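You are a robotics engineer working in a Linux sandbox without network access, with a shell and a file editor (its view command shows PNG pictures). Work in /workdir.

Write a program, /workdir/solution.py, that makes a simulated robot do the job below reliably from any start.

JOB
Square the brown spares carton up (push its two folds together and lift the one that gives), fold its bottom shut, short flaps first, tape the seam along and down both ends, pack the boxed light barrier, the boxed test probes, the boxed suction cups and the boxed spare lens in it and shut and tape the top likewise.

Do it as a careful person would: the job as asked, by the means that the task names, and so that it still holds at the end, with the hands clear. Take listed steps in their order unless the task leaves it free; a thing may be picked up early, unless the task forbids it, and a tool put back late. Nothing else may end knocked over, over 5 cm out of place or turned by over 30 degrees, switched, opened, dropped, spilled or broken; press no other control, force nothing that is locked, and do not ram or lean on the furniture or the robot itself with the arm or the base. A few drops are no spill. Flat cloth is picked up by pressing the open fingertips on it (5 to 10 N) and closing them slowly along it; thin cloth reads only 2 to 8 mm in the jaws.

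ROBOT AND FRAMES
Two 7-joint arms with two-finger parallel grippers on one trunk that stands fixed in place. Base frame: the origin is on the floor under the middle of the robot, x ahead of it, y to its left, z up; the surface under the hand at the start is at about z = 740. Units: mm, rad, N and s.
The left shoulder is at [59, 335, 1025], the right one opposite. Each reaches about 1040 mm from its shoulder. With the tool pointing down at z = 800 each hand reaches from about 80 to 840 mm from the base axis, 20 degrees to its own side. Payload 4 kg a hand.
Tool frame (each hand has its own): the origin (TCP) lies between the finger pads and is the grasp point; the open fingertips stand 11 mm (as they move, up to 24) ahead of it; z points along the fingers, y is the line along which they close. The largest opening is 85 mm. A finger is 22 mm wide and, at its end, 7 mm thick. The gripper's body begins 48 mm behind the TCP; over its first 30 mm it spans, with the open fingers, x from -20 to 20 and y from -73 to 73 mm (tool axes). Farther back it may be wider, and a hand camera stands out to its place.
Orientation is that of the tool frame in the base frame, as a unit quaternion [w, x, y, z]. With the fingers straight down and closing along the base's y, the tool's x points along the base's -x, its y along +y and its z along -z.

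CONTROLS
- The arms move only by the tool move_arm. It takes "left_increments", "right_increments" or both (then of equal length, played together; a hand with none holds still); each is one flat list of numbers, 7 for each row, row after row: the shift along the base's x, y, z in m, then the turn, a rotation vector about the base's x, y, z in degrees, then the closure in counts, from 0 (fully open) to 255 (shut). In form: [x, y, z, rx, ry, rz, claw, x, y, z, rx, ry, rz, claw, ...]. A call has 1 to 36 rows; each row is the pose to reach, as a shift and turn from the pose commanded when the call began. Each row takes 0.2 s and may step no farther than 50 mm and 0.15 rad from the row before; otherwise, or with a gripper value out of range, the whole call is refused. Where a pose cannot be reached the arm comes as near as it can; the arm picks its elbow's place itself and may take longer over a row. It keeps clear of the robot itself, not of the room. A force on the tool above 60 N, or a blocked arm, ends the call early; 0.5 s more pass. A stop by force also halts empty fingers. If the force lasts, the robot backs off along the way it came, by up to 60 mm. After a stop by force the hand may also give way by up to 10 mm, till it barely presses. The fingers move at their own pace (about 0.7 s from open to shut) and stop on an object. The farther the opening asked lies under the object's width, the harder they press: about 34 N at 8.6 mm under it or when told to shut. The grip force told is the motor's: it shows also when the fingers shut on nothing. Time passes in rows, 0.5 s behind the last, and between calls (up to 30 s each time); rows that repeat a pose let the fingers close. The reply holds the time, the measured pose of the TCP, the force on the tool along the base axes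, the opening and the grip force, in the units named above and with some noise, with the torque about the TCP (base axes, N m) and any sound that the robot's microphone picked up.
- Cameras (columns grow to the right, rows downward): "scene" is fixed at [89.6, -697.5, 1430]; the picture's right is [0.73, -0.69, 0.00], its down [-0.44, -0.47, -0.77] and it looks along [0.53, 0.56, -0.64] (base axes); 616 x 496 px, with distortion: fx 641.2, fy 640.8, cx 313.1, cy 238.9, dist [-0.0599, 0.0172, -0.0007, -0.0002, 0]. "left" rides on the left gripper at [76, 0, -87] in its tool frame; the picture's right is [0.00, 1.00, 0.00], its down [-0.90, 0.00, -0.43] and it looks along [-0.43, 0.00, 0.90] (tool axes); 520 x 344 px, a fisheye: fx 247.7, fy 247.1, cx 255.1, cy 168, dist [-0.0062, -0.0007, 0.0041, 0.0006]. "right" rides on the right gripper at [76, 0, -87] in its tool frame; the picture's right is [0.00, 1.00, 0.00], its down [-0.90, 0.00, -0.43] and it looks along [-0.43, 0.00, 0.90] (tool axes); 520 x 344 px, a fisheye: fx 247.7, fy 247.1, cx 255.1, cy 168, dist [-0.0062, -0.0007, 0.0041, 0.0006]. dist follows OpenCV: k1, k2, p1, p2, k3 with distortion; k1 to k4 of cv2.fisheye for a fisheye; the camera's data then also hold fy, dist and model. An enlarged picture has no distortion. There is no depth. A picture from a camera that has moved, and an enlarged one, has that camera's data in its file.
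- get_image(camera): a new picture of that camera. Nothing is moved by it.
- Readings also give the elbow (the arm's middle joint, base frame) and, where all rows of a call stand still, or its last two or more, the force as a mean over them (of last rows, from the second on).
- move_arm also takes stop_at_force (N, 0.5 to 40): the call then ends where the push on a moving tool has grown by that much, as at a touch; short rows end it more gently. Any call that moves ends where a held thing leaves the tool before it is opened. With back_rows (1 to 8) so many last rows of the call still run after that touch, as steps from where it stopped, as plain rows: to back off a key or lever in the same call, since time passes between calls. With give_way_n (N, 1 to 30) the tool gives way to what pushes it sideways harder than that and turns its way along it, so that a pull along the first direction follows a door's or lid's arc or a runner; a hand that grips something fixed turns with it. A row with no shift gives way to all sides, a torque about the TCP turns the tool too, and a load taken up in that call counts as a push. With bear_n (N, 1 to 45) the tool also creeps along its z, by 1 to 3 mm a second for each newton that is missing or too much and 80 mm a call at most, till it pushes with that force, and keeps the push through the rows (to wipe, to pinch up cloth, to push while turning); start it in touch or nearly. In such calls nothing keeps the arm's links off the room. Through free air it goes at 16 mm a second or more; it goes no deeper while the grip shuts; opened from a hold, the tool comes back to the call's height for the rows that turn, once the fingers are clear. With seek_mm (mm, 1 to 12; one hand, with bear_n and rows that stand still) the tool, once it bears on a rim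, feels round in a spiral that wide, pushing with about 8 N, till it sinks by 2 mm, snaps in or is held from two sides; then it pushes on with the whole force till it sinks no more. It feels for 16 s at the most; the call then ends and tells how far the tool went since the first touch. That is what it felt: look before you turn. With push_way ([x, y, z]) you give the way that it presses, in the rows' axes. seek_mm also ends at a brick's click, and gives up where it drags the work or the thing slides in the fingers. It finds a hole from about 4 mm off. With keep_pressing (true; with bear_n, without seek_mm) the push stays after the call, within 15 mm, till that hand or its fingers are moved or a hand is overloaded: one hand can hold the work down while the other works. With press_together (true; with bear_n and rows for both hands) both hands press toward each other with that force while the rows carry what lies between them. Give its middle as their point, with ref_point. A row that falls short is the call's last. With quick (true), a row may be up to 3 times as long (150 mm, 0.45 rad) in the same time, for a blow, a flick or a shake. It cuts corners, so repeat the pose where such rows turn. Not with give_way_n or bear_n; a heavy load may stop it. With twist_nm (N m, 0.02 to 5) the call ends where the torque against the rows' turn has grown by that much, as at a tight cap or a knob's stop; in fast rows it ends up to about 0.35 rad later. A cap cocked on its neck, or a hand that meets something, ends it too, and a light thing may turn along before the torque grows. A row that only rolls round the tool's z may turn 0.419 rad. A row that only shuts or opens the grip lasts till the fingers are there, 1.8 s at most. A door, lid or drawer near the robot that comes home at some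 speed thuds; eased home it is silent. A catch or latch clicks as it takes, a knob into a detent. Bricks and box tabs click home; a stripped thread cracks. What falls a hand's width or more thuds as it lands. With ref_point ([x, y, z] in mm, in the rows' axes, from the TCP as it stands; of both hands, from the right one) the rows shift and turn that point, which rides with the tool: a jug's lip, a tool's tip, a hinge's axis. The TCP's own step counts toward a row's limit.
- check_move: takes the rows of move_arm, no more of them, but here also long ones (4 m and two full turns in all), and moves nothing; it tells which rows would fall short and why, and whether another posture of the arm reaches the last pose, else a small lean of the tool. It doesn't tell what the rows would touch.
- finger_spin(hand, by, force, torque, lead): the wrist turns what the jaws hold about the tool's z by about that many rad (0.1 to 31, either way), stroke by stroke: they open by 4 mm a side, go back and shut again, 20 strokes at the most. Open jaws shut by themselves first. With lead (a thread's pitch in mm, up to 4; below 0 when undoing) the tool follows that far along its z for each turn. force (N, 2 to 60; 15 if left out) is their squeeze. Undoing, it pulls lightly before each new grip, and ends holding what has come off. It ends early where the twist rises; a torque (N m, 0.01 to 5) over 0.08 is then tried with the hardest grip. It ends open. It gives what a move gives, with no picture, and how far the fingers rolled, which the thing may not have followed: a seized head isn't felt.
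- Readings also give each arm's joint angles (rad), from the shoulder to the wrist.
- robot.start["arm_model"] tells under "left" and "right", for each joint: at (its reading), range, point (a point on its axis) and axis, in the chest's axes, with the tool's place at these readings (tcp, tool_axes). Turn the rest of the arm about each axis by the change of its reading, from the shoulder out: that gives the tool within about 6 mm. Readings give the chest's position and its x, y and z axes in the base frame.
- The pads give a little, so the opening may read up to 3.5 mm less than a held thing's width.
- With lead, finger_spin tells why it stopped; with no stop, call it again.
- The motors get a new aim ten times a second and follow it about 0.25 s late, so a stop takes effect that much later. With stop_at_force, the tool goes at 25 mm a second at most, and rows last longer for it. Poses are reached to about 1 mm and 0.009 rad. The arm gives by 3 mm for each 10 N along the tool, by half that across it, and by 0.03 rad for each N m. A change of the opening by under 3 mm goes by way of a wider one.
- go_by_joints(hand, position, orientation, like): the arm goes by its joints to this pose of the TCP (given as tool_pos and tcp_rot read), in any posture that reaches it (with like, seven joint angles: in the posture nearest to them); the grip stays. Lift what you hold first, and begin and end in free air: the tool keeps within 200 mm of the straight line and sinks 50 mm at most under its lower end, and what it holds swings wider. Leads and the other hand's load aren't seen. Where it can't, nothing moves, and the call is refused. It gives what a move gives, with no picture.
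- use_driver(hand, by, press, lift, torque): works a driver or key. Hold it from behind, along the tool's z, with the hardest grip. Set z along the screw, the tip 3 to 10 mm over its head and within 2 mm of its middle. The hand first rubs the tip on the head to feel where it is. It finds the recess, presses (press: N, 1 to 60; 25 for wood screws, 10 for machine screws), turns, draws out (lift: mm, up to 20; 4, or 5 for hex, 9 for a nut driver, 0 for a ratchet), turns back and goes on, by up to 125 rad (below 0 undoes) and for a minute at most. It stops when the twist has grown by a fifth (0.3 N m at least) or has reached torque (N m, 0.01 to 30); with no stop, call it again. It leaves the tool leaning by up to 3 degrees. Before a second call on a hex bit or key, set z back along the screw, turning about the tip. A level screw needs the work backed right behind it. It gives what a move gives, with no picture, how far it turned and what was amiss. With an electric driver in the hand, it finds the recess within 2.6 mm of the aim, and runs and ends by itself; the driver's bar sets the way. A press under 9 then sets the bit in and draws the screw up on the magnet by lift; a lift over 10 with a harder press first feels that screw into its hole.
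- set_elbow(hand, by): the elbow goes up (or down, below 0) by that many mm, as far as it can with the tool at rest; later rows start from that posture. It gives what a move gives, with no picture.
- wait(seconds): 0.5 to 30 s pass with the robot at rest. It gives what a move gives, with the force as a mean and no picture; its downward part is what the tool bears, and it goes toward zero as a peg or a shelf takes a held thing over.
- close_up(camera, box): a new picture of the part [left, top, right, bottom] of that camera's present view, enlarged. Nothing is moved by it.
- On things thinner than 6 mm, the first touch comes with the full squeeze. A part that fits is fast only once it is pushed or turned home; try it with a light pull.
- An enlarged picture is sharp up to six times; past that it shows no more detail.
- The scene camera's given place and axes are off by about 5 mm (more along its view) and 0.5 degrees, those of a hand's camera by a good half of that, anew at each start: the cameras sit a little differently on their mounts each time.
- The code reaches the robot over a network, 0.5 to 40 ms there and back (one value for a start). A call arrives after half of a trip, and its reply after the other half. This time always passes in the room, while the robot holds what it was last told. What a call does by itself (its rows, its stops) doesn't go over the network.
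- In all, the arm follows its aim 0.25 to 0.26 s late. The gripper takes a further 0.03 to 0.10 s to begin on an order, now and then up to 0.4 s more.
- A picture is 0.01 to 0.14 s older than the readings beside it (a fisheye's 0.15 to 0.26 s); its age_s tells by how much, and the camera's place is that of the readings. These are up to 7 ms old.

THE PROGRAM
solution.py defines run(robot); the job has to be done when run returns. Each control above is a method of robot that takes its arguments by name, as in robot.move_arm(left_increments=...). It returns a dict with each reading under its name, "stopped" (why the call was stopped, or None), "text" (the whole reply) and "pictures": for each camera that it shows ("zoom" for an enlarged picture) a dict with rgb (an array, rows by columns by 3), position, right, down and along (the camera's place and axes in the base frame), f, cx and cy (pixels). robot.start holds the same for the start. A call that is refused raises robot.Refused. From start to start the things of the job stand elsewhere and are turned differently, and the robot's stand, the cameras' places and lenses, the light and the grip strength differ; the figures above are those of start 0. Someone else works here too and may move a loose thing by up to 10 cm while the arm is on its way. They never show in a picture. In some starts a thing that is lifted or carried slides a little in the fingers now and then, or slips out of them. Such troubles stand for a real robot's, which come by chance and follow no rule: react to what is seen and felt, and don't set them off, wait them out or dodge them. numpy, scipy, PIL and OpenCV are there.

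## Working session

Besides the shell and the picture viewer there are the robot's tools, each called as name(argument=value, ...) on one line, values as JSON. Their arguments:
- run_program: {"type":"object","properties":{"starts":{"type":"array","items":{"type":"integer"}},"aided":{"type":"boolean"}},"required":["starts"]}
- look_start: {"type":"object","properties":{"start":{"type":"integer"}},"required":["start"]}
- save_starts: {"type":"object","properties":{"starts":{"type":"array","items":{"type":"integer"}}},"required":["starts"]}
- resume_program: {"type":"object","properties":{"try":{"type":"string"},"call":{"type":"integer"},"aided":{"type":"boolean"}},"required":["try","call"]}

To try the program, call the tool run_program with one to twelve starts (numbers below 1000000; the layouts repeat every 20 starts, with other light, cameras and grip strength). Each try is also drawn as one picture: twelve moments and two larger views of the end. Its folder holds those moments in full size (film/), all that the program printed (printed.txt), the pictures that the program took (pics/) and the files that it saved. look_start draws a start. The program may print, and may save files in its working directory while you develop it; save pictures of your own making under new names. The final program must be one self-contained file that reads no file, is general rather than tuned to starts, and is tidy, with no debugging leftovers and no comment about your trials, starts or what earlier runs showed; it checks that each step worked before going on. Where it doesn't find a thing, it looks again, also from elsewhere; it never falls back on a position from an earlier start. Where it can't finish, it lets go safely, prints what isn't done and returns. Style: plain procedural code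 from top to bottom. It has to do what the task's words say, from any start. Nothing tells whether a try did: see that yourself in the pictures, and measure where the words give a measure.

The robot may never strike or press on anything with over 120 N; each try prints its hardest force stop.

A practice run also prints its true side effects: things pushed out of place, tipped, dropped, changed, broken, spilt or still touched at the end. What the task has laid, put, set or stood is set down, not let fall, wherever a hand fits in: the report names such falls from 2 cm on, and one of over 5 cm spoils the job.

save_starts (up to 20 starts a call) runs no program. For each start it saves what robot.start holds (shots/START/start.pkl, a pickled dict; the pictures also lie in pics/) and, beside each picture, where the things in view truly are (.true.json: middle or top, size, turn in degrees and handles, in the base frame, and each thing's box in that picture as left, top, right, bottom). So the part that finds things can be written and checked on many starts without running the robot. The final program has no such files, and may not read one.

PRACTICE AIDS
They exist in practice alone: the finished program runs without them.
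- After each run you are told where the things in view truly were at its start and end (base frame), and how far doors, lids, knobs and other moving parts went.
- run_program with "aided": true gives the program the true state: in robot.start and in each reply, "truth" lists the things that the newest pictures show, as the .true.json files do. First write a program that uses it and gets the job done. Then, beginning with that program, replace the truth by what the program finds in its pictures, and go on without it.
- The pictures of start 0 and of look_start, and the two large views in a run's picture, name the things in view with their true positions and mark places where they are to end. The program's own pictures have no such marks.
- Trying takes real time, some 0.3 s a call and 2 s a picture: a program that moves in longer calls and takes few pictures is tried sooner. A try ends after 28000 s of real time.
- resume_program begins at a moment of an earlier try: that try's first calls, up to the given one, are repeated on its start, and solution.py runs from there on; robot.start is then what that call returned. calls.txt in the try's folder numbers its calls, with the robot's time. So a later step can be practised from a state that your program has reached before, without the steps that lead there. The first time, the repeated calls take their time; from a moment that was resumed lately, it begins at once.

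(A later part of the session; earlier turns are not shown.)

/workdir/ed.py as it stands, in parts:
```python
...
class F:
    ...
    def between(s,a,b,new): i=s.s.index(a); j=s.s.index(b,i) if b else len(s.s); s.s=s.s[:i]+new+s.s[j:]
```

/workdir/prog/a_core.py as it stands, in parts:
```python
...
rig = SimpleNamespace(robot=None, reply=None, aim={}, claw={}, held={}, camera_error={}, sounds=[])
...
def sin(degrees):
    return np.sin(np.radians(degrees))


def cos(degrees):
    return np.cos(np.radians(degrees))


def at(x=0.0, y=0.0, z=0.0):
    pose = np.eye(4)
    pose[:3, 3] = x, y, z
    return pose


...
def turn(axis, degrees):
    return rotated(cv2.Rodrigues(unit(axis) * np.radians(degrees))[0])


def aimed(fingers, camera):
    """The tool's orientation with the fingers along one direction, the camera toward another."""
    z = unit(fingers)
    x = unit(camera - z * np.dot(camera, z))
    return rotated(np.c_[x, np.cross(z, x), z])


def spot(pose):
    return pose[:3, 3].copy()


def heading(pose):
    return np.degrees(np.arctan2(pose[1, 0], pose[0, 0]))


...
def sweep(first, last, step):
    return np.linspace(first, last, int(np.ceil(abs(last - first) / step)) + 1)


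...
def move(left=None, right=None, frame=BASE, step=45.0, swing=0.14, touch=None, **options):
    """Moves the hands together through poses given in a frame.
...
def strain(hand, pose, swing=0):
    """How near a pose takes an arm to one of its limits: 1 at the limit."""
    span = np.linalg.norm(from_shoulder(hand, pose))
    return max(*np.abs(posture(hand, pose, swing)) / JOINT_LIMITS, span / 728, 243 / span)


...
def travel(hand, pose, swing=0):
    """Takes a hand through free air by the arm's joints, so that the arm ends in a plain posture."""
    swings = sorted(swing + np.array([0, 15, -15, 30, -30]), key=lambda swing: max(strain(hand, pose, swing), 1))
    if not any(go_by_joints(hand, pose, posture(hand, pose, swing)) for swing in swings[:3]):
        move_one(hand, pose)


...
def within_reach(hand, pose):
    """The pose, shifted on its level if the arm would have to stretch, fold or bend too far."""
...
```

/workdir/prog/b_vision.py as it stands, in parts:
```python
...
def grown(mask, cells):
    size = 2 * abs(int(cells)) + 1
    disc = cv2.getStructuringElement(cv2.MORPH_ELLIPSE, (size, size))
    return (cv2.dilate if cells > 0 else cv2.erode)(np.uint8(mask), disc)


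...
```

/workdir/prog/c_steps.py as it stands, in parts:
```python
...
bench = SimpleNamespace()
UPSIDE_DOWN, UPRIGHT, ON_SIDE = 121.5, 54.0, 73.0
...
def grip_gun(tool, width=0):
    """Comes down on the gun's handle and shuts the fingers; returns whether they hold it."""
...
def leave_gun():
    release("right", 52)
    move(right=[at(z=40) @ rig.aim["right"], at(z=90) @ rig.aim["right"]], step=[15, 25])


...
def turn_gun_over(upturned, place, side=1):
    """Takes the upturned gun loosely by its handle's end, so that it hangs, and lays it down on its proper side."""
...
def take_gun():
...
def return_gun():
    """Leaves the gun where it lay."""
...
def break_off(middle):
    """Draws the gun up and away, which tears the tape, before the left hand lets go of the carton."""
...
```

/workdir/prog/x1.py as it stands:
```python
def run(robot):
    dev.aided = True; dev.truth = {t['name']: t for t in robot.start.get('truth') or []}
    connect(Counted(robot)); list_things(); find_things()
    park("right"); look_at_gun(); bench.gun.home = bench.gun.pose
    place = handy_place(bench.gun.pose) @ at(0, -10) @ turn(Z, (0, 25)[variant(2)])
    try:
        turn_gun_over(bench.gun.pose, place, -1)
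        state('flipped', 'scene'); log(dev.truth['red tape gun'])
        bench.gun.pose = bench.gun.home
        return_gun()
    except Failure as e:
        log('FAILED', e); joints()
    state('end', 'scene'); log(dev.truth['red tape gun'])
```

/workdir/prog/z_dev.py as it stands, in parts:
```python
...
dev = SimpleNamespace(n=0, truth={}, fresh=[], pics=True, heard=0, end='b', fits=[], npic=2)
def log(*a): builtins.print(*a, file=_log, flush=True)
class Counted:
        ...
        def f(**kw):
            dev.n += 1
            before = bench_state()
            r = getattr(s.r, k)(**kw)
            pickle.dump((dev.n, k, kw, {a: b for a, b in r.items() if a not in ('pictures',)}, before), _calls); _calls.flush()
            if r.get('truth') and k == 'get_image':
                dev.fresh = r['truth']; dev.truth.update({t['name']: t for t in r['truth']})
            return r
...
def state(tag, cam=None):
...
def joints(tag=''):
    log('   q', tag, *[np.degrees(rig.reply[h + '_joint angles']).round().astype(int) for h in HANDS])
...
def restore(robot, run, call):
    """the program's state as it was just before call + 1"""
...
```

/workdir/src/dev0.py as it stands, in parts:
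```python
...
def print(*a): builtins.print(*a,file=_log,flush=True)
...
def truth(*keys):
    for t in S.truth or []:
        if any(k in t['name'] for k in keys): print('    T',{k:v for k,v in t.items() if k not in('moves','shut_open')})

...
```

run_program(starts=[134,131], aided=true)

```text
start 134: the program ran to its end; ended at 164 s after 74 calls; force stops 0; side effects: sp gun is still touched; picture: runs/076_start134/film.png
truly, at the start (base frame, mm): brown spares carton middle [397.0, -17.0, 742.0], turned -104.0 degrees; boxed light barrier middle [277.0, 192.0, 756.0], turned -119.0 degrees; brown spares carton inside top [354.0, -6.0, 813.0], turned -104.0 degrees; boxed test probes middle [397.0, 262.0, 753.0], turned -151.0 degrees; boxed suction cups middle [475.0, 162.0, 757.0], turned 31.0 degrees; boxed spare lens middle [513.0, 257.0, 760.0], turned 149.0 degrees; brown spares carton back top flap middle [446.0, -174.0, 751.0], turned to 0.0 degrees (shut 90.0, open 0.0); brown spares carton back wall middle [362.0, -152.0, 751.0], turned to 178.0 degrees (shut 90.0, open 0.0); brown spares carton front top flap middle [480.0, -38.0, 742.0], turned to 0.0 degrees (shut 90.0, open 0.0); brown spares carton left top flap middle [484.0, -8.0, 748.0], turned to 0.0 degrees (shut 90.0, open 0.0); brown spares carton left wall middle [404.0, 13.0, 748.0], turned to 2.0 degrees (shut 90.0, open 0.0); cream tape roll middle [550.0, 400.0, 764.0], turned -90.0 degrees; brown spares carton back bottom flap middle [278.0, -131.0, 751.0], turned to 0.0 degrees (shut 90.0, open 0.0); brown spares carton front bottom flap middle [313.0, 5.0, 742.0], turned to 0.0 degrees (shut 90.0, open 0.0); brown spares carton left bottom flap middle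 [324.0, 33.0, 748.0], turned to 0.0 degrees (shut 90.0, open 0.0); cream tape roll middle [280.0, 410.0, 764.0], turned -90.0 degrees
truly, at the end (base frame, mm): brown spares carton middle [397.0, -17.0, 742.0], turned -104.0 degrees; boxed light barrier middle [277.0, 192.0, 756.0], turned -119.0 degrees; boxed test probes middle [397.0, 262.0, 753.0], turned -151.0 degrees; boxed suction cups middle [475.0, 162.0, 757.0], turned 31.0 degrees; boxed spare lens middle [513.0, 257.0, 760.0], turned 149.0 degrees; red tape gun middle [139.0, -374.0, 924.0], turned -8.0 degrees; cream tape roll middle [550.0, 400.0, 764.0], turned -90.0 degrees; cream tape roll middle [280.0, 410.0, 764.0], turned -90.0 degrees; brown tape roll middle [310.0, -610.0, 764.0], turned -90.0 degrees; brown spares carton right bottom flap middle [275.0, -161.0, 744.0], turned to -0.0 degrees (shut 90.0, open 0.0); brown spares carton back bottom flap middle [278.0, -131.0, 751.0], turned to 0.0 degrees (shut 90.0, open 0.0)
truly, parts that move: brown spares carton back top flap turns from 90 (shut) to 0 (open) degrees: 0 at the start, 0 to 0 on the way, 0 at the end; brown spares carton back wall turns from 90 (shut) to 0 (open) degrees: 178 at the start, 178 to 178 on the way, 178 at the end; brown spares carton front top flap turns from 90 (shut) to 0 (open) degrees: 0 at the start, 0 to 0 on the way, 0 at the end; brown spares carton left top flap turns from 90 (shut) to 0 (open) degrees: 0 at the start, 0 to 0 on the way, 0 at the end; brown spares carton left wall turns from 90 (shut) to 0 (open) degrees: 2 at the start, 2 to 2 on the way, 2 at the end; brown spares carton back bottom flap turns from 90 (shut) to 0 (open) degrees: 0 at the start, 0 to 0 on the way, 0 at the end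; brown spares carton front bottom flap turns from 90 (shut) to 0 (open) degrees: 0 at the start, 0 to 0 on the way, 0 at the end; brown spares carton left bottom flap turns from 90 (shut) to 0 (open) degrees: 0 at the start, 0 to 0 on the way, 0 at the end

start 131: the program ran to its end; ended at 288 s after 131 calls; force stops 0; side effects: none; picture: runs/076_start131/film.png
truly, at the start (base frame, mm): brown spares carton middle [405.0, -185.0, 742.0], turned -85.0 degrees; boxed light barrier middle [326.0, 70.0, 756.0], turned 147.0 degrees; brown spares carton inside top [360.0, -189.0, 813.0], turned -85.0 degrees; boxed test probes middle [382.0, 175.0, 753.0], turned 25.0 degrees; boxed suction cups middle [590.0, -34.0, 757.0], turned -96.0 degrees; boxed spare lens middle [450.0, 69.0, 760.0], turned 174.0 degrees; brown spares carton back top flap middle [503.0, -317.0, 751.0], turned to 0.0 degrees (shut 90.0, open 0.0); brown spares carton right top flap middle [502.0, -347.0, 744.0], turned to -0.0 degrees (shut 90.0, open 0.0); brown spares carton back wall middle [417.0, -325.0, 751.0], turned to 178.0 degrees (shut 90.0, open 0.0); brown spares carton right wall middle [420.0, -355.0, 744.0], turned to 2.0 degrees (shut 90.0, open 0.0); cream tape roll middle [600.0, 300.0, 764.0], turned -90.0 degrees; red tape gun middle [439.0, -516.0, 769.0], turned 10.0 degrees; brown spares carton back bottom flap middle [332.0, -333.0, 751.0], turned to 0.0 degrees (shut 90.0, open 0.0); brown spares carton right bottom flap middle [338.0, -362.0, 744.0], turned to -0.0 degrees (shut 90.0, open 0.0); brown spares carton front top flap middle [491.0, -177.0, 742.0], turned to 0.0 degrees (shut 90.0, open 0.0); brown spares carton left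 top flap middle [484.0, -148.0, 748.0], turned to 0.0 degrees (shut 90.0, open 0.0)
truly, at the end (base frame, mm): brown spares carton middle [405.0, -185.0, 742.0], turned -85.0 degrees; boxed light barrier middle [326.0, 70.0, 756.0], turned 147.0 degrees; brown spares carton inside top [360.0, -189.0, 813.0], turned -85.0 degrees; boxed test probes middle [382.0, 175.0, 753.0], turned 25.0 degrees; boxed suction cups middle [590.0, -34.0, 757.0], turned -96.0 degrees; boxed spare lens middle [450.0, 69.0, 760.0], turned 174.0 degrees; red tape gun middle [449.0, -518.0, 769.0], turned 10.0 degrees; brown spares carton right wall middle [420.0, -355.0, 744.0], turned to 2.0 degrees (shut 90.0, open 0.0); brown spares carton right bottom flap middle [338.0, -362.0, 744.0], turned to -0.0 degrees (shut 90.0, open 0.0); brown spares carton back wall middle [417.0, -325.0, 751.0], turned to 178.0 degrees (shut 90.0, open 0.0); brown spares carton back bottom flap middle [332.0, -333.0, 751.0], turned to 0.0 degrees (shut 90.0, open 0.0); brown spares carton right top flap middle [502.0, -347.0, 744.0], turned to -0.0 degrees (shut 90.0, open 0.0); brown spares carton back top flap middle [503.0, -317.0, 751.0], turned to 0.0 degrees (shut 90.0, open 0.0); brown tape roll middle [360.0, -710.0, 764.0], turned -90.0 degrees; brown spares carton front bottom flap middle [319.0, -193.0, 742.0], turned to 0.0 degrees (shut 90.0, open 0.0); brown tape roll middle [580.0, -710.0, 764.0], turned -90.0 degrees
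truly, parts that move: brown spares carton back top flap turns from 90 (shut) to 0 (open) degrees: 0 at the start, 0 to 0 on the way, 0 at the end; brown spares carton right top flap turns from 90 (shut) to 0 (open) degrees: -0 at the start, -0 to -0 on the way, -0 at the end; brown spares carton back wall turns from 90 (shut) to 0 (open) degrees: 178 at the start, 178 to 178 on the way, 178 at the end; brown spares carton right wall turns from 90 (shut) to 0 (open) degrees: 2 at the start, 2 to 2 on the way, 2 at the end; brown spares carton back bottom flap turns from 90 (shut) to 0 (open) degrees: 0 at the start, 0 to 0 on the way, 0 at the end; brown spares carton right bottom flap turns from 90 (shut) to 0 (open) degrees: -0 at the start, -0 to -0 on the way, -0 at the end; brown spares carton front top flap turns from 90 (shut) to 0 (open) degrees: 0 at the start, 0 to 0 on the way, 0 at the end; brown spares carton left top flap turns from 90 (shut) to 0 (open) degrees: 0 at the start, 0 to 0 on the way, 0 at the end
```

```bash
cd /workdir; for s in 134 131; do echo == $s; tail -n +12 runs/076_start$s/log.txt | cut -c1-260; done; ls runs/076_start131/pics | tr '\n' ' '
```

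```text
== 134
   fit t90 tape gun [ 385. -418.] 9.9  q0.84 err [-3.6 -2.5] -0.1
   calibrated right [2.2 3.8]
   fit t99 tion cups [473. 158.] 31.1  q0.72 err [-2.4 -3.6] 0.1
   fit t113 tion cups [482. 166.] 30.9  q0.76 err [6.8 4.2] -0.1
   calibrated left [-4.  -4.6]
   fit t128 carton [379. -83.] -14.3  q0.94 err [-1.2  1.7] -0.3 th 2
   print 0.0 0.357
   plan 652.0 [ 427.  -124.5] [ 470.  -124.5] [ 450.  -179.5]
   fit t142 tape gun [ 389. -416.] 9.9  q0.98 err [ 0.3 -0.2] -0.1
   handy 0 0 25
VARIANT 1
   turn over [1. 0. 0.] -14 0.994
loose     t156 #70  F [ 0.1 -0.4 -0.6] [ 0.1 -0.3  0.9] w 85 22 
   stop: right hand out of reach, approached as far as the arm can: row 24 (row 24: the arm would meet the robot's body; short by 18.0 mm and 0.0 rad) F [-0.1  0.   0.1] [ 4.2 -3.2 -6.5]
   stop: right hand out of reach, approached as far as the arm can: row 1 (row 1: the arm would meet the robot's body; short by 20.0 mm and 0.017 rad) F [-0.7  0.4 -1. ] [ 3.5 -3.7 -7. ]
   stop: right hand out of reach, approached as far as the arm can: row 1 (row 1: the arm would meet the robot's body; short by 20.0 mm and 0.017 rad) F [-0.3 -0.4  0.7] [ 4.4 -3.4 -6.4]
FAILED right hand out of reach, approached as far as the arm can: row 1 (row 1: the arm would meet the robot's body; short by 20.0 mm and 0.017 rad)
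   q  [ 10   8   3  84   0  88 -97] [-42 -28  -9 124   6  92  43]
end       t164 #74  F [-0.3 -0.4  0.7] [ 4.4 -3.4 -6.4] w 85 23 
{'name': 'red tape gun', 'centre': [139.0, -374.0, 924.0], 'size': [307.0, 125.0, 58.0], 'yaw': -8.0, 'tilt': 82, 'foot_top_z': [766.0, 1081.0], 'handles': [[128.0, -390.0, 1017.0]]}
== 131
   calibrated left [-1.9  1.1]
   fit t89 carton [ 412. -256.] 5.2  q0.98 err [ 0.4 -1. ] 0.2 th 2
   print 0.0 0.406
   plan 684.0 [ 459.  -223.2] [ 470.  -223.2] [ 450. -190.]
   fit t100 tape gun [ 440. -517.] 9.7  q0.99 err [ 0.9 -0.9] -0.3
   handy 0 0 0
VARIANT 0
   turn over [1. 0. 0.] 14 1.0003466466182755
loose     t115 #48  F [-0.3  0.6  0.2] [-0.1  0.7  0.2] w 85 22 
hanging   t121 #50  F [ 0.6 -0.2  0.4] [-0.2 -0.1 -4.7] w 85 22 
{'name': 'red tape gun', 'centre': [340.0, -537.0, 1081.0], 'size': [307.0, 125.0, 58.0], 'yaw': -155.0, 'tilt': 96, 'foot_top_z': [924.0, 1238.0], 'handles': [[351.0, -550.0, 1174.0]]}
   REFUSED right [ -22.   19.    0.   60.  -15.   77. -148.] it found no way there; nothing moved
   q  [ 10   8   3  84   0  88 -97] [-35  -1  16  80 -12  94  59]
carried   t132 #53  F [-0.3  0.1 -0.2] [ 0.2  0.1 -4.6] w 85 22 
{'name': 'red tape gun', 'centre': [622.0, -494.0, 1076.0], 'size': [307.0, 125.0, 58.0], 'yaw': 14.0, 'tilt': 99, 'foot_top_z': [918.0, 1233.0], 'handles': [[605.0, -480.0, 1168.0]]}
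laid      t146 #56  F [-0.5 -0.1 -0.6] [1.8 0.2 7.3] w 85 22 
{'name': 'red tape gun', 'centre': [445.0, -552.0, 767.0], 'size': [307.0, 125.0, 58.0], 'yaw': 10.0, 'tilt': 176, 'foot_top_z': [728.0, 807.0], 'handles': [[350.0, -551.0, 761.0]]}
flipped   t149 #59  F [ 0.7 -0.1 -1. ] [-0.2 -0.6 -0.3] w 85 52 
{'name': 'red tape gun', 'centre': [445.0, -551.0, 767.0], 'size': [307.0, 125.0, 58.0], 'yaw': 10.0, 'tilt': 176, 'foot_top_z': [727.0, 808.0], 'handles': [[350.0, -551.0, 761.0]]}
   fit t158 tape gun [ 452. -556.] -11.2  q0.25 err [ 7.1 -5.2] -21.2
   fit t158 tape gun [ 452. -556.] -11.4  q0.25 err [ 6.7 -5.4] -21.4
   fit t176 tape gun [ 453. -554.] -10.9  q0.24 err [ 7.8 -3.3] -20.9
   fit t176 tape gun [ 452. -555.] -10.8  q0.25 err [ 7.1 -4.3] -20.8
   fit t192 tape gun [ 469. -541.] -4.4  q0.16 err [23.7 10.1] -14.4
   fit t192 tape gun [ 452. -556.] -11.5  q0.25 err [ 6.6 -5.1] -21.5
   fit t211 tape gun [ 465. -537.] -2.3  q0.21 err [20.  13.6] -12.3
   fit t211 tape gun [ 453. -555.] -10.6  q0.25 err [ 8.3 -3.7] -20.6
   fit t229 tape gun [ 444. -552.] 9.6  q0.90 err [-0.5 -0.7] -0.4
   handy 0 0 0
   turn over [1. 0. 0.] 14 0.9709014889159758
loose     t244 #114  F [-0.4 -1.   0.2] [0.4 0.3 0.2] w 85 22 
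   stop: stopped in row 19 (right hand): the held thing left the tool; the commanded pose is now the measured one F [-1.3 -0.3  0.2] [-0.1  0.2  5.6]
hanging   t251 #117  F [-0.5  0.5 -0.1] [ 0.  -0.1 -4.8] w 85 22 
{'name': 'red tape gun', 'centre': [351.0, -567.0, 1072.0], 'size': [307.0, 125.0, 58.0], 'yaw': 11.0, 'tilt': 96, 'foot_top_z': [916.0, 1228.0], 'handles': [[338.0, -552.0, 1165.0]]}
   REFUSED right [ -25.   21.   -0.   57.  -16.   79. -146.] it found no way there; nothing moved
   q  [ 10   8   3  84   0  88 -97] [-39  -1  12  80 -11  94  59]
carried   t263 #120  F [0.7 0.1 0.2] [-0.2 -0.6 -3.7] w 85 22 
{'name': 'red tape gun', 'centre': [659.0, -481.0, 1075.0], 'size': [307.0, 125.0, 58.0], 'yaw': 8.0, 'tilt': 70, 'foot_top_z': [921.0, 1230.0], 'handles': [[629.0, -502.0, 1163.0]]}
laid      t276 #123  F [ 0.6 -0.5 -0.7] [-0.3 -0.1 14.5] w 85 22 
{'name': 'red tape gun', 'centre': [450.0, -518.0, 773.0], 'size': [307.0, 125.0, 58.0], 'yaw': 10.0, 'tilt': 6, 'foot_top_z': [728.0, 818.0], 'handles': [[362.0, -551.0, 763.0]]}
   fit t288 tape gun [ 450. -519.] 9.7  q1.00 err [ 0.9 -1.2] -0.3
end       t288 #131  F [ 0.2  0.  -0.1] [ 0.1 -0.4  0.2] w 85 85 
{'name': 'red tape gun', 'centre': [449.0, -518.0, 769.0], 'size': [307.0, 125.0, 58.0], 'yaw': 10.0, 'tilt': 0, 'foot_top_z': [740.0, 798.0], 'handles': [[360.0, -552.0, 769.0]]}
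000_left.json 000_left.png 000_right.json 000_right.png 000_scene.json 000_scene.png 007_left.json 007_left.png 009_right.json 009_right.png 014_left.json 014_left.png 016_right.json 016_right.png 021_right.json 021_right.png 027_right.json 027_right.png 032_left.json 032_left.png 038_left.json 038_left.png 046_right.json 046_right.png 052_right.json 052_right.png 060_scene.json 060_scene.png 062_scene.json 062_scene.png 066_scene.json 066_scene.png 070_scene.json 070_scene.png 073_scene.json 073_scene.png 079_right.json 079_right.png 083_right.json 083_right.png 087_right.json 087_right.png 091_right.json 091_right.png 096_right.json 096_right.png 099_right.json 099_right.png 104_right.json 104_right.png 109_right.json 109_right.png 112_right.json 112_right.png 117_right.json 117_right.png 121_right.json 121_right.png 124_right.json 124_right.png 129_right.json 129_right.png 136_scene.json 136_scene.png 139_scene.json 139_scene.png 142_scene.json 142_scene.png 145_scene.json 145_scene.png 152_right.json 152_right.png 153_scene.json 153_scene.png 
```

```bash
cd /workdir; cat > e5.py <<'EOF'
from ed import F
with F('prog/c_steps.py') as f:
    f.between('def turn_gun_over(', 'def take_gun():', '''def turn_gun_over(upturned, place, side=1):
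    """Takes the upturned gun loosely by its handle's end, so that it hangs, and lays it down on its proper side."""
    def arc(pose, side, camera, lean):
        return [pose @ at(152 - 275 * cos(angle), 17 * side, 275 * sin(angle)) @ aimed((sin(lean), 0, -cos(lean)), camera)
                for angle in sweep(6, 96, 6)]

    def trouble(way):
        return max(strain("right", way[0][0]), strain("right", way[1][0]), 0.98)

    up, down = min(((arc(upturned, side, camera, lean), arc(place, -side, -camera, 28))
                    for lean in (28, 14, 0, -14) for camera in (X, -X)), key=trouble)
    if grip_gun(up[0], 17):
        state('loose', 'scene')  #dev
        move(right=[within_reach("right", pose) for pose in up[1:] + [at(z=195) @ up[-1]]], step=15)
        state('hanging', 'scene'); log(dev.truth['red tape gun'])  #dev
        travel("right", within_reach("right", at(z=195) @ down[-1]))
        state('carried', 'scene'); log(dev.truth['red tape gun'])  #dev
        move(right=[within_reach("right", pose) for pose in down[::-1]], step=12)
        state('laid', 'scene'); log(dev.truth['red tape gun'])  #dev
        bench.gun.pose = place
        leave_gun()


''')
EOF
python3 e5.py; ./mk.sh a_core.py b_vision.py c_steps.py z_dev.py x1.py; sed -n 378,386p runs/062_start115/calls.txt | cut -c1-150; grep -n -A12 SLIPPED runs/062_start115/log.txt | cut -c1-200 | head -40
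```

```text
378 830.0 s move_arm
379 832.4 s move_arm
380 835.2 s go_by_joints
381 835.2 s get_image
382 835.2 s get_image
383 837.6 s move_arm
384 838.5 s move_arm
385 841.0 s go_by_joints
386 842.2 s move_arm
185:SLIPPED   t835 #381  F [-0.7  2.7  7.3] [0.3 0.2 0.3] w 56 0 {'thud': 1}
186-    tape gun [ 402.3 -572.5  991.7]
187-   TROUBLE the tape gun has slipped out of the fingers
188-trouble   t835 #382  F [-0.7  2.7  7.3] [0.3 0.2 0.3] w 56 0 
189-   fit t843 tape gun [ 360. -617.] 25.2  q0.30 err [ 2.8 -2.6] -23.8
190-   fit t843 tape gun [ 316. -675.] -153.8  q0.31 err [-40.9 -60.9] -22.8
191-   fit t861 tape gun [ 789. -649.] 88.2  q0.41 err [431.7 -35.3] 39.2
192-   fit t861 tape gun [ 789. -666.] -108.3  q0.18 err [431.7 -52.1] 22.7
193-   fit t877 tape gun [ 788. -649.] 89.8  q0.40 err [431.4 -34.9] 40.8
194-   fit t877 tape gun [ 789. -652.] -110.9  q0.14 err [431.9 -38.5] 20.1
195-   fit t896 tape gun [ 790. -650.] 90.0  q0.41 err [432.9 -35.7] 41.0
196-   fit t896 tape gun [ 789. -650.] 88.0  q0.40 err [432.1 -35.7] 39.0
197-FAILED    t896 #422 [530, -179, 792] -81.0 90 bt=84 ft=85 lt=89 lw=88 rb=90 rt=89 F [-1.   2.   7.1] [-0.3 -0.2  0. ] w 56 85 
```

run_program(starts=[134,130], aided=true)

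```text
start 134: the program ran to its end; ended at 151 s after 68 calls; force stops 0; side effects: sp gun is still touched; picture: runs/077_start134/film.png
truly, at the start (base frame, mm): brown spares carton middle [397.0, -17.0, 742.0], turned -104.0 degrees; boxed light barrier middle [277.0, 192.0, 756.0], turned -119.0 degrees; brown spares carton inside top [354.0, -6.0, 813.0], turned -104.0 degrees; boxed test probes middle [397.0, 262.0, 753.0], turned -151.0 degrees; boxed suction cups middle [475.0, 162.0, 757.0], turned 31.0 degrees; boxed spare lens middle [513.0, 257.0, 760.0], turned 149.0 degrees; brown spares carton back top flap middle [446.0, -174.0, 751.0], turned to 0.0 degrees (shut 90.0, open 0.0); brown spares carton back wall middle [362.0, -152.0, 751.0], turned to 178.0 degrees (shut 90.0, open 0.0); brown spares carton front top flap middle [480.0, -38.0, 742.0], turned to 0.0 degrees (shut 90.0, open 0.0); brown spares carton left top flap middle [484.0, -8.0, 748.0], turned to 0.0 degrees (shut 90.0, open 0.0); brown spares carton left wall middle [404.0, 13.0, 748.0], turned to 2.0 degrees (shut 90.0, open 0.0); cream tape roll middle [550.0, 400.0, 764.0], turned -90.0 degrees; brown spares carton back bottom flap middle [278.0, -131.0, 751.0], turned to 0.0 degrees (shut 90.0, open 0.0); brown spares carton front bottom flap middle [313.0, 5.0, 742.0], turned to 0.0 degrees (shut 90.0, open 0.0); brown spares carton left bottom flap middle [324.0, 33.0, 748.0], turned to 0.0 degrees (shut 90.0, open 0.0); cream tape roll middle [280.0, 410.0, 764.0], turned -90.0 degrees
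truly, at the end (base frame, mm): brown spares carton middle [397.0, -17.0, 742.0], turned -104.0 degrees; boxed light barrier middle [277.0, 192.0, 756.0], turned -119.0 degrees; boxed test probes middle [397.0, 262.0, 753.0], turned -151.0 degrees; boxed suction cups middle [475.0, 162.0, 757.0], turned 31.0 degrees; boxed spare lens middle [513.0, 257.0, 760.0], turned 149.0 degrees; red tape gun middle [146.0, -358.0, 1081.0], turned -33.0 degrees; cream tape roll middle [550.0, 400.0, 764.0], turned -90.0 degrees; cream tape roll middle [280.0, 410.0, 764.0], turned -90.0 degrees
truly, parts that move: brown spares carton back top flap turns from 90 (shut) to 0 (open) degrees: 0 at the start, 0 to 0 on the way, 0 at the end; brown spares carton back wall turns from 90 (shut) to 0 (open) degrees: 178 at the start, 178 to 178 on the way, 178 at the end; brown spares carton front top flap turns from 90 (shut) to 0 (open) degrees: 0 at the start, 0 to 0 on the way, 0 at the end; brown spares carton left top flap turns from 90 (shut) to 0 (open) degrees: 0 at the start, 0 to 0 on the way, 0 at the end; brown spares carton left wall turns from 90 (shut) to 0 (open) degrees: 2 at the start, 2 to 2 on the way, 2 at the end; brown spares carton back bottom flap turns from 90 (shut) to 0 (open) degrees: 0 at the start, 0 to 0 on the way, 0 at the end; brown spares carton front bottom flap turns from 90 (shut) to 0 (open) degrees: 0 at the start, 0 to 0 on the way, 0 at the end; brown spares carton left bottom flap turns from 90 (shut) to 0 (open) degrees: 0 at the start, 0 to 0 on the way, 0 at the end

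start 130: the program ran to its end; ended at 304 s after 136 calls; force stops 0; side effects: none; picture: runs/077_start130/film.png
truly, at the start (base frame, mm): brown spares carton middle [451.0, -160.0, 742.0], turned -80.0 degrees; boxed light barrier middle [329.0, 42.0, 756.0], turned 95.0 degrees; brown spares carton inside top [407.0, -167.0, 813.0], turned -80.0 degrees; boxed test probes middle [417.0, 24.0, 753.0], turned -47.0 degrees; boxed suction cups middle [576.0, 144.0, 757.0], turned -11.0 degrees; boxed spare lens middle [389.0, 201.0, 760.0], turned -89.0 degrees; brown spares carton back wall middle [474.0, -298.0, 751.0], turned to 178.0 degrees (shut 90.0, open 0.0); brown spares carton right wall middle [480.0, -328.0, 744.0], turned to 2.0 degrees (shut 90.0, open 0.0); brown spares carton back top flap middle [560.0, -283.0, 751.0], turned to 0.0 degrees (shut 90.0, open 0.0); brown spares carton right top flap middle [561.0, -314.0, 744.0], turned to -0.0 degrees (shut 90.0, open 0.0); cream tape roll middle [600.0, 300.0, 764.0], turned -90.0 degrees; red tape gun middle [439.0, -516.0, 769.0], turned 10.0 degrees; brown spares carton back bottom flap middle [389.0, -312.0, 751.0], turned to 0.0 degrees (shut 90.0, open 0.0); brown spares carton right bottom flap middle [398.0, -341.0, 744.0], turned to -0.0 degrees (shut 90.0, open 0.0); brown spares carton left top flap middle [527.0, -116.0, 748.0], turned to 0.0 degrees (shut 90.0, open 0.0); brown spares carton left wall middle [446.0, -130.0, 748.0], turned to 2.0 degrees (shut 90.0, open 0.0)
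truly, at the end (base frame, mm): brown spares carton middle [451.0, -160.0, 742.0], turned -80.0 degrees; boxed light barrier middle [329.0, 42.0, 756.0], turned 95.0 degrees; brown spares carton inside top [407.0, -167.0, 813.0], turned -80.0 degrees; boxed test probes middle [417.0, 24.0, 753.0], turned -47.0 degrees; boxed suction cups middle [576.0, 144.0, 757.0], turned -11.0 degrees; boxed spare lens middle [389.0, 201.0, 760.0], turned -89.0 degrees; red tape gun middle [455.0, -516.0, 769.0], turned 10.0 degrees; brown spares carton right bottom flap middle [398.0, -341.0, 744.0], turned to -0.0 degrees (shut 90.0, open 0.0); brown spares carton back bottom flap middle [389.0, -312.0, 751.0], turned to 0.0 degrees (shut 90.0, open 0.0); brown spares carton right wall middle [480.0, -328.0, 744.0], turned to 2.0 degrees (shut 90.0, open 0.0); brown spares carton back wall middle [474.0, -298.0, 751.0], turned to 178.0 degrees (shut 90.0, open 0.0); brown spares carton right top flap middle [561.0, -314.0, 744.0], turned to -0.0 degrees (shut 90.0, open 0.0); brown tape roll middle [360.0, -710.0, 764.0], turned -90.0 degrees; brown spares carton back top flap middle [560.0, -283.0, 751.0], turned to 0.0 degrees (shut 90.0, open 0.0); brown tape roll middle [580.0, -710.0, 764.0], turned -90.0 degrees; brown spares carton front bottom flap middle [366.0, -174.0, 742.0], turned to 0.0 degrees (shut 90.0, open 0.0)
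truly, parts that move: brown spares carton back wall turns from 90 (shut) to 0 (open) degrees: 178 at the start, 178 to 178 on the way, 178 at the end; brown spares carton right wall turns from 90 (shut) to 0 (open) degrees: 2 at the start, 2 to 2 on the way, 2 at the end; brown spares carton back top flap turns from 90 (shut) to 0 (open) degrees: 0 at the start, 0 to 0 on the way, 0 at the end; brown spares carton right top flap turns from 90 (shut) to 0 (open) degrees: -0 at the start, -0 to -0 on the way, -0 at the end; brown spares carton back bottom flap turns from 90 (shut) to 0 (open) degrees: 0 at the start, 0 to 0 on the way, 0 at the end; brown spares carton right bottom flap turns from 90 (shut) to 0 (open) degrees: -0 at the start, -0 to -0 on the way, -0 at the end; brown spares carton left top flap turns from 90 (shut) to 0 (open) degrees: 0 at the start, 0 to 0 on the way, 0 at the end; brown spares carton left wall turns from 90 (shut) to 0 (open) degrees: 2 at the start, 2 to 2 on the way, 2 at the end
```

```bash
cd /workdir; for s in 134 130; do echo == $s; tail -n +18 runs/077_start$s/log.txt | grep -v "fit t" | cut -c1-220; done
```

```text
== 134
   print 0.0 0.358
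   plan 652.0 [ 427.  -124.3] [ 470.  -124.3] [ 450.  -179.3]
   handy 0 0 25
VARIANT 1
loose     t131 #58  F [0.3 0.  0.6] [ 0.5 -0.3 -0.7] w 85 22 
hanging   t147 #61  F [-0.7  0.5 -0.6] [ 4.8 -0.2 -3.2] w 85 22 
{'name': 'red tape gun', 'centre': [102.0, -313.0, 1118.0], 'size': [307.0, 125.0, 58.0], 'yaw': 9.0, 'tilt': 47, 'foot_top_z': [985.0, 1251.0], 'handles': [[42.0, -339.0, 1187.0]]}
   REFUSED right [ -10.    6.   -0.   77.  -26.   87. -111.] it found no way there; nothing moved
   q  [  9   8   2  84   0  88 -97] [-87 -39   0  99  16 118 105]
   REFUSED right [ -61.   10.  -63.   77.  -15.   83. -121.] it found no way there; nothing moved
   q  [  9   8   2  84   0  88 -97] [-87 -39   0  99  16 118 105]
   REFUSED right [  40.   10.   63.   77.  -37.   93. -102.] it found no way there; nothing moved
   q  [  9   8   2  84   0  88 -97] [-87 -39   0  99  16 118 105]
   stop: right hand out of reach, approached as far as the arm can: row 3 (row 3: joint 1, 6 at its end (1 is at the shoulder); short by 6.0 mm and 0.017 rad) F [ 0.2 -0.3 -0.5] [ 0.4 -3.8 -3.7]
   stop: right hand out of reach, approached as far as the arm can: row 1 (row 1: joint 1, 6 at its end (1 is at the shoulder); short by 5.0 mm and 0.017 rad) F [ 0.5 -0.5 -0.5] [ 0.3 -3.6 -3.9]
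   stop: right hand out of reach, approached as far as the arm can: row 1 (row 1: joint 1, 6 at its end (1 is at the shoulder); short by 5.0 mm and 0.017 rad) F [-0.9 -0.6  0.2] [ 1.2 -3.8 -2.1]
FAILED right hand out of reach, approached as far as the arm can: row 1 (row 1: joint 1, 6 at its end (1 is at the shoulder); short by 5.0 mm and 0.017 rad)
   q  [  9   8   2  84   0  88 -97] [-176  -50   -8   98    2  117  159]
end       t151 #68  F [-0.9 -0.6  0.2] [ 1.2 -3.8 -2.1] w 85 24 
{'name': 'red tape gun', 'centre': [146.0, -358.0, 1081.0], 'size': [307.0, 125.0, 58.0], 'yaw': -33.0, 'tilt': 69, 'foot_top_z': [924.0, 1238.0], 'handles': [[111.0, -355.0, 1169.0]]}
== 130
VARIANT 0
loose     t117 #48  F [ 0.6 -0.1  0.1] [0.9 1.  0.6] w 85 22 
hanging   t126 #51  F [ 0.2 -0.4  0.2] [-0.1  0.  -4.3] w 85 22 
{'name': 'red tape gun', 'centre': [642.0, -484.0, 1082.0], 'size': [307.0, 125.0, 58.0], 'yaw': -143.0, 'tilt': 93, 'foot_top_z': [926.0, 1238.0], 'handles': [[651.0, -498.0, 1176.0]]}
   REFUSED right [ -22.   21.   -0.   58.  -15.   77. -148.] it found no way there; nothing moved
   q  [  9   8   2  84   0  88 -97] [-16  34  17  30 -19 105  32]
   REFUSED right [ -38.   22.  -29.   58.   -0.   76. -157.] it found no way there; nothing moved
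   q  [  9   8   2  84   0  88 -97] [-16  34  17  30 -19 105  32]
   REFUSED right [  -5.   22.   29.   58.  -29.   80. -141.] it found no way there; nothing moved
   q  [  9   8   2  84   0  88 -97] [-16  34  17  30 -19 105  32]
carried   t133 #56  F [ 0.3 -0.3 -0.2] [ 0.4 -0.4 -4.7] w 85 22 
{'name': 'red tape gun', 'centre': [631.0, -497.0, 1076.0], 'size': [307.0, 125.0, 58.0], 'yaw': 8.0, 'tilt': 99, 'foot_top_z': [919.0, 1233.0], 'handles': [[613.0, -483.0, 1168.0]]}
laid      t146 #59  F [ 0.1 -0.1 -0.6] [ 0.4 -0.4 19.4] w 85 22 
{'name': 'red tape gun', 'centre': [454.0, -547.0, 767.0], 'size': [307.0, 125.0, 58.0], 'yaw': 10.0, 'tilt': 176, 'foot_top_z': [728.0, 807.0], 'handles': [[359.0, -546.0, 761.0]]}
flipped   t150 #62  F [ 0.  -0.6  0.2] [ 0.1  0.3 -0.5] w 85 52 
{'name': 'red tape gun', 'centre': [454.0, -546.0, 767.0], 'size': [307.0, 125.0, 58.0], 'yaw': 10.0, 'tilt': 176, 'foot_top_z': [727.0, 808.0], 'handles': [[359.0, -546.0, 761.0]]}
   handy 10 0 0
loose     t253 #117  F [ 0.3 -0.2  0.3] [ 0.2 -0.3 -0.4] w 85 22 
hanging   t264 #120  F [ 0.  -0.4  0.2] [ 0.  -0.1 -4.4] w 85 22 
{'name': 'red tape gun', 'centre': [669.0, -505.0, 1076.0], 'size': [307.0, 125.0, 58.0], 'yaw': 13.0, 'tilt': 102, 'foot_top_z': [919.0, 1232.0], 'handles': [[647.0, -492.0, 1167.0]]}
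   REFUSED right [ -24.   23.    0.   55.  -15.   79. -146.] it found no way there; nothing moved
   q  [  9   8   2  84   0  88 -97] [-17  36  12  27 -16 105  30]
   REFUSED right [ -39.   24.  -27.   55.   -1.   78. -154.] it found no way there; nothing moved
   q  [  9   8   2  84   0  88 -97] [-17  36  12  27 -16 105  30]
   REFUSED right [ -10.   24.   27.   55.  -29.   82. -139.] it found no way there; nothing moved
   q  [  9   8   2  84   0  88 -97] [-17  36  12  27 -16 105  30]
carried   t270 #125  F [ 0.3 -0.6  0.4] [ 1.   0.4 -3.9] w 85 22 
{'name': 'red tape gun', 'centre': [673.0, -480.0, 1077.0], 'size': [307.0, 125.0, 58.0], 'yaw': 8.0, 'tilt': 68, 'foot_top_z': [923.0, 1230.0], 'handles': [[640.0, -502.0, 1163.0]]}
laid      t284 #128  F [ 0.   0.4 -0.1] [ 0.7  0.4 17.7] w 85 22 
{'name': 'red tape gun', 'centre': [457.0, -516.0, 773.0], 'size': [307.0, 125.0, 58.0], 'yaw': 10.0, 'tilt': 6, 'foot_top_z': [728.0, 818.0], 'handles': [[369.0, -549.0, 763.0]]}
end       t304 #136  F [ 0.1 -0.1 -0.2] [ 1.   0.1 -0.2] w 85 85 
{'name': 'red tape gun', 'centre': [455.0, -516.0, 769.0], 'size': [307.0, 125.0, 58.0], 'yaw': 10.0, 'tilt': 0, 'foot_top_z': [740.0, 798.0], 'handles': [[366.0, -550.0, 769.0]]}
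```

```bash
cd /workdir; cat > e5.py <<'EOF'
from ed import F
with F('prog/c_steps.py') as f:
    f.between('    def arc(pose, side, camera, lean):', '    def trouble(way):', '''    def arc(pose, side, camera, lean):
        angles = sweep(6, 96, 6)
        return [pose @ at(152 - 275 * cos(angle), 17 * side, 275 * sin(angle)) @ turn(Y, -lean) @ aimed(-Z, camera)
                for angle, lean in zip(angles, np.linspace(lean, 28 * cos(heading(pose)), len(angles)))]

''')
EOF
python3 e5.py; cat > prog/x2.py <<'EOF'
def run(robot):
    restore(robot, '062_start115', 382); rig.held = {}
    log(spot(bench.gun.home), heading(bench.gun.home))
    bench.region = grown(bench.free, 3)
    try:
        break_off(UPRIGHT); return_gun()
    except Failure as e:
        log('FAILED', e); joints()
    state('end', 'scene'); log(dev.truth['red tape gun'])
EOF
python3 - <<'EOF'
import numpy as np
exec(open('/workdir/prog/a_core.py').read())
print((turn(Y,-28)@aimed(-Z,X))[:3,2], aimed((sin(28),0,-cos(28)),X)[:3,2])
EOF
./mk.sh a_core.py b_vision.py c_steps.py z_dev.py x2.py
```

```text
[ 0.46947156  0.         -0.88294759] [ 0.46947156  0.         -0.88294759]
```

resume_program(try="062_start115", call=382, aided=true)

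```text
start 115: the program ran to its end; ended at 1137 s after 168 calls; force stops 0; side effects: sp carton back top is still touched; sp carton front top is still touched; picture: runs/078_start115/film.png
truly, at the start (base frame, mm): brown spares carton middle [468.0, -203.0, 742.0], turned -106.0 degrees; boxed light barrier middle [392.0, 140.0, 756.0], turned 48.0 degrees; brown spares carton inside top [425.0, -191.0, 813.0], turned -106.0 degrees; boxed test probes middle [472.0, -21.0, 753.0], turned 5.0 degrees; boxed suction cups middle [523.0, 98.0, 757.0], turned 38.0 degrees; boxed spare lens middle [267.0, -12.0, 760.0], turned 22.0 degrees; brown spares carton back wall middle [431.0, -337.0, 751.0], turned to 178.0 degrees (shut 90.0, open 0.0); cream tape roll middle [550.0, 250.0, 764.0], turned -90.0 degrees; brown spares carton back top flap middle [514.0, -361.0, 751.0], turned to 0.0 degrees (shut 90.0, open 0.0); brown spares carton right wall middle [422.0, -367.0, 744.0], turned to 2.0 degrees (shut 90.0, open 0.0); brown spares carton back bottom flap middle [348.0, -314.0, 751.0], turned to 0.0 degrees (shut 90.0, open 0.0); brown spares carton right top flap middle [502.0, -389.0, 744.0], turned to -0.0 degrees (shut 90.0, open 0.0); brown spares carton right bottom flap middle [343.0, -344.0, 744.0], turned to -0.0 degrees (shut 90.0, open 0.0); brown spares carton left wall middle [476.0, -174.0, 748.0], turned to 2.0 degrees (shut 90.0, open 0.0); cream tape roll middle [280.0, 260.0, 764.0], turned -90.0 degrees; brown spares carton front top flap middle [552.0, -226.0, 742.0], turned to 0.0 degrees (shut 90.0, open 0.0)
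truly, at the end (base frame, mm): brown spares carton middle [530.0, -179.0, 792.0], turned -81.0 degrees; boxed light barrier middle [470.0, -241.0, 763.0], turned -80.0 degrees; brown spares carton inside top [459.0, -191.0, 748.0], turned -81.0 degrees; boxed test probes middle [453.0, -154.0, 760.0], turned -81.0 degrees; boxed suction cups middle [468.0, -242.0, 796.0], turned -81.0 degrees; boxed spare lens middle [453.0, -153.0, 793.0], turned 9.0 degrees; brown spares carton left top flap middle [450.0, -127.0, 840.0], turned to 89.1 degrees (shut 90.0, open 0.0); brown spares carton left wall middle [443.0, -92.0, 792.0], turned to 88.5 degrees (shut 90.0, open 0.0); brown spares carton back top flap middle [422.0, -201.0, 855.0], turned to 70.9 degrees (shut 90.0, open 0.0); brown spares carton front top flap middle [496.0, -185.0, 851.0], turned to 76.6 degrees (shut 90.0, open 0.0); brown spares carton left bottom flap middle [450.0, -127.0, 745.0], turned to 89.7 degrees (shut 90.0, open 0.0); brown spares carton back wall middle [389.0, -206.0, 792.0], turned to 91.5 degrees (shut 90.0, open 0.0); brown spares carton right top flap middle [469.0, -258.0, 840.0], turned to 88.8 degrees (shut 90.0, open 0.0); brown tape roll middle [312.0, -766.0, 764.0], turned -88.0 degrees; brown spares carton back bottom flap middle [424.0, -200.0, 742.0], turned to 90.0 degrees (shut 90.0, open 0.0); brown spares carton front bottom flap middle [495.0, -185.0, 742.0], turned to 90.0 degrees (shut 90.0, open 0.0)
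truly, parts that move: brown spares carton back wall turns from 90 (shut) to 0 (open) degrees: 178 at the start, 83.5 to 178 on the way, 91.5 at the end; brown spares carton back top flap turns from 90 (shut) to 0 (open) degrees: 0 at the start, 0 to 90.3 on the way, 70.9 at the end; brown spares carton right wall turns from 90 (shut) to 0 (open) degrees: 2 at the start, 2 to 96.5 on the way, 88.5 at the end; brown spares carton back bottom flap turns from 90 (shut) to 0 (open) degrees: 0 at the start, 0 to 90.3 on the way, 90 at the end; brown spares carton right top flap turns from 90 (shut) to 0 (open) degrees: -0 at the start, -0 to 91.6 on the way, 88.8 at the end; brown spares carton right bottom flap turns from 90 (shut) to 0 (open) degrees: -0 at the start, -0 to 93.7 on the way, 89.7 at the end; brown spares carton left wall turns from 90 (shut) to 0 (open) degrees: 2 at the start, 2 to 96.5 on the way, 88.5 at the end; brown spares carton front top flap turns from 90 (shut) to 0 (open) degrees: 0 at the start, -6 to 89.1 on the way, 76.6 at the end
```

```bash
cd /workdir; cat runs/078_start115/log.txt | cut -c1-220
```

```text
[ 394.  -566.1  740. ] 9.350024729476049
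   fit t845 tape gun [ 372. -584.] 36.1  q0.21 err [14.5 30.5] -12.9
   fit t845 tape gun [ 317. -674.] -153.9  q0.31 err [-40.4 -60.3] -22.9
   fit t862 tape gun [ 790. -647.] 87.2  q0.38 
   fit t862 tape gun [ 824. -506.] 63.5  q0.13 
   fit t879 tape gun [ 790. -645.] 89.8  q0.39 
   fit t879 tape gun [ 825. -506.] 63.1  q0.13 
   fit t898 tape gun [ 790. -645.] 89.5  q0.39 
   fit t898 tape gun [ 824. -505.] 63.0  q0.13 
   fit t914 tape gun [ 357. -613.] 48.9  q0.94 err [0.3 0.7] -0.1
   handy 0 -10 0
   stop: stopped in row 8 (right hand): the force on the tool changed by as much as was asked; the commanded pose now lies on the row's line, as far along as the tool got F [0.3 1.5 6.3] [-0.3  0.1 -0.3]
   fit t946 tape gun [ 768. -499.] 89.9  q0.08 
   fit t946 tape gun [ 821. -492.] 65.0  q0.12 
   fit t964 tape gun [ 791. -645.] 89.7  q0.39 
   fit t964 tape gun [ 824. -506.] 63.1  q0.13 
   fit t979 tape gun [ 791. -645.] 89.9  q0.39 
   fit t979 tape gun [ 825. -508.] 62.5  q0.13 
   fit t1000 tape gun [ 789. -647.] 86.8  q0.37 
   fit t1000 tape gun [ 823. -507.] 63.8  q0.13 
   fit t1016 tape gun [ 357. -613.] 49.1  q0.93 err [0.1 0.7] 0.1
   handy 0 -10 0
   stop: stopped in row 8 (right hand): the force on the tool changed by as much as was asked; the commanded pose now lies on the row's line, as far along as the tool got F [-0.1  0.9  3.8] [-0.1  0.8  1.9]
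   fit t1047 tape gun [ 774. -496.] 85.3  q0.12 
   fit t1047 tape gun [ 823. -491.] 64.5  q0.11 
   fit t1065 tape gun [ 791. -646.] 86.6  q0.38 
   fit t1065 tape gun [ 826. -505.] 62.4  q0.13 
   fit t1083 tape gun [ 790. -646.] 88.3  q0.37 
   fit t1083 tape gun [ 824. -505.] 63.2  q0.13 
   fit t1102 tape gun [ 790. -646.] 88.9  q0.38 
   fit t1102 tape gun [ 820. -506.] 65.2  q0.12 
   fit t1120 tape gun [ 357. -614.] 48.8  q0.94 err [ 0.  -0.3] -0.2
   handy 0 -10 0
   stop: stopped in row 8 (right hand): the force on the tool changed by as much as was asked; the commanded pose now lies on the row's line, as far along as the tool got F [0.2 0.9 3.4] [ 0.1 -0.5  0. ]
FAILED the tape gun can't be turned over
   q  [  27   42   -2  118 -112   46  -22] [-78  35  -2  94 -23  69 137]
end       t1137 #550  F [0.7 0.7 2.9] [ 0.4  0.  -0.2] w 56 52 
{'name': 'red tape gun', 'centre': [357.0, -614.0, 767.0], 'size': [307.0, 125.0, 58.0], 'yaw': 49.0, 'tilt': 176, 'foot_top_z': [727.0, 808.0], 'handles': [[283.0, -673.0, 761.0]]}
```

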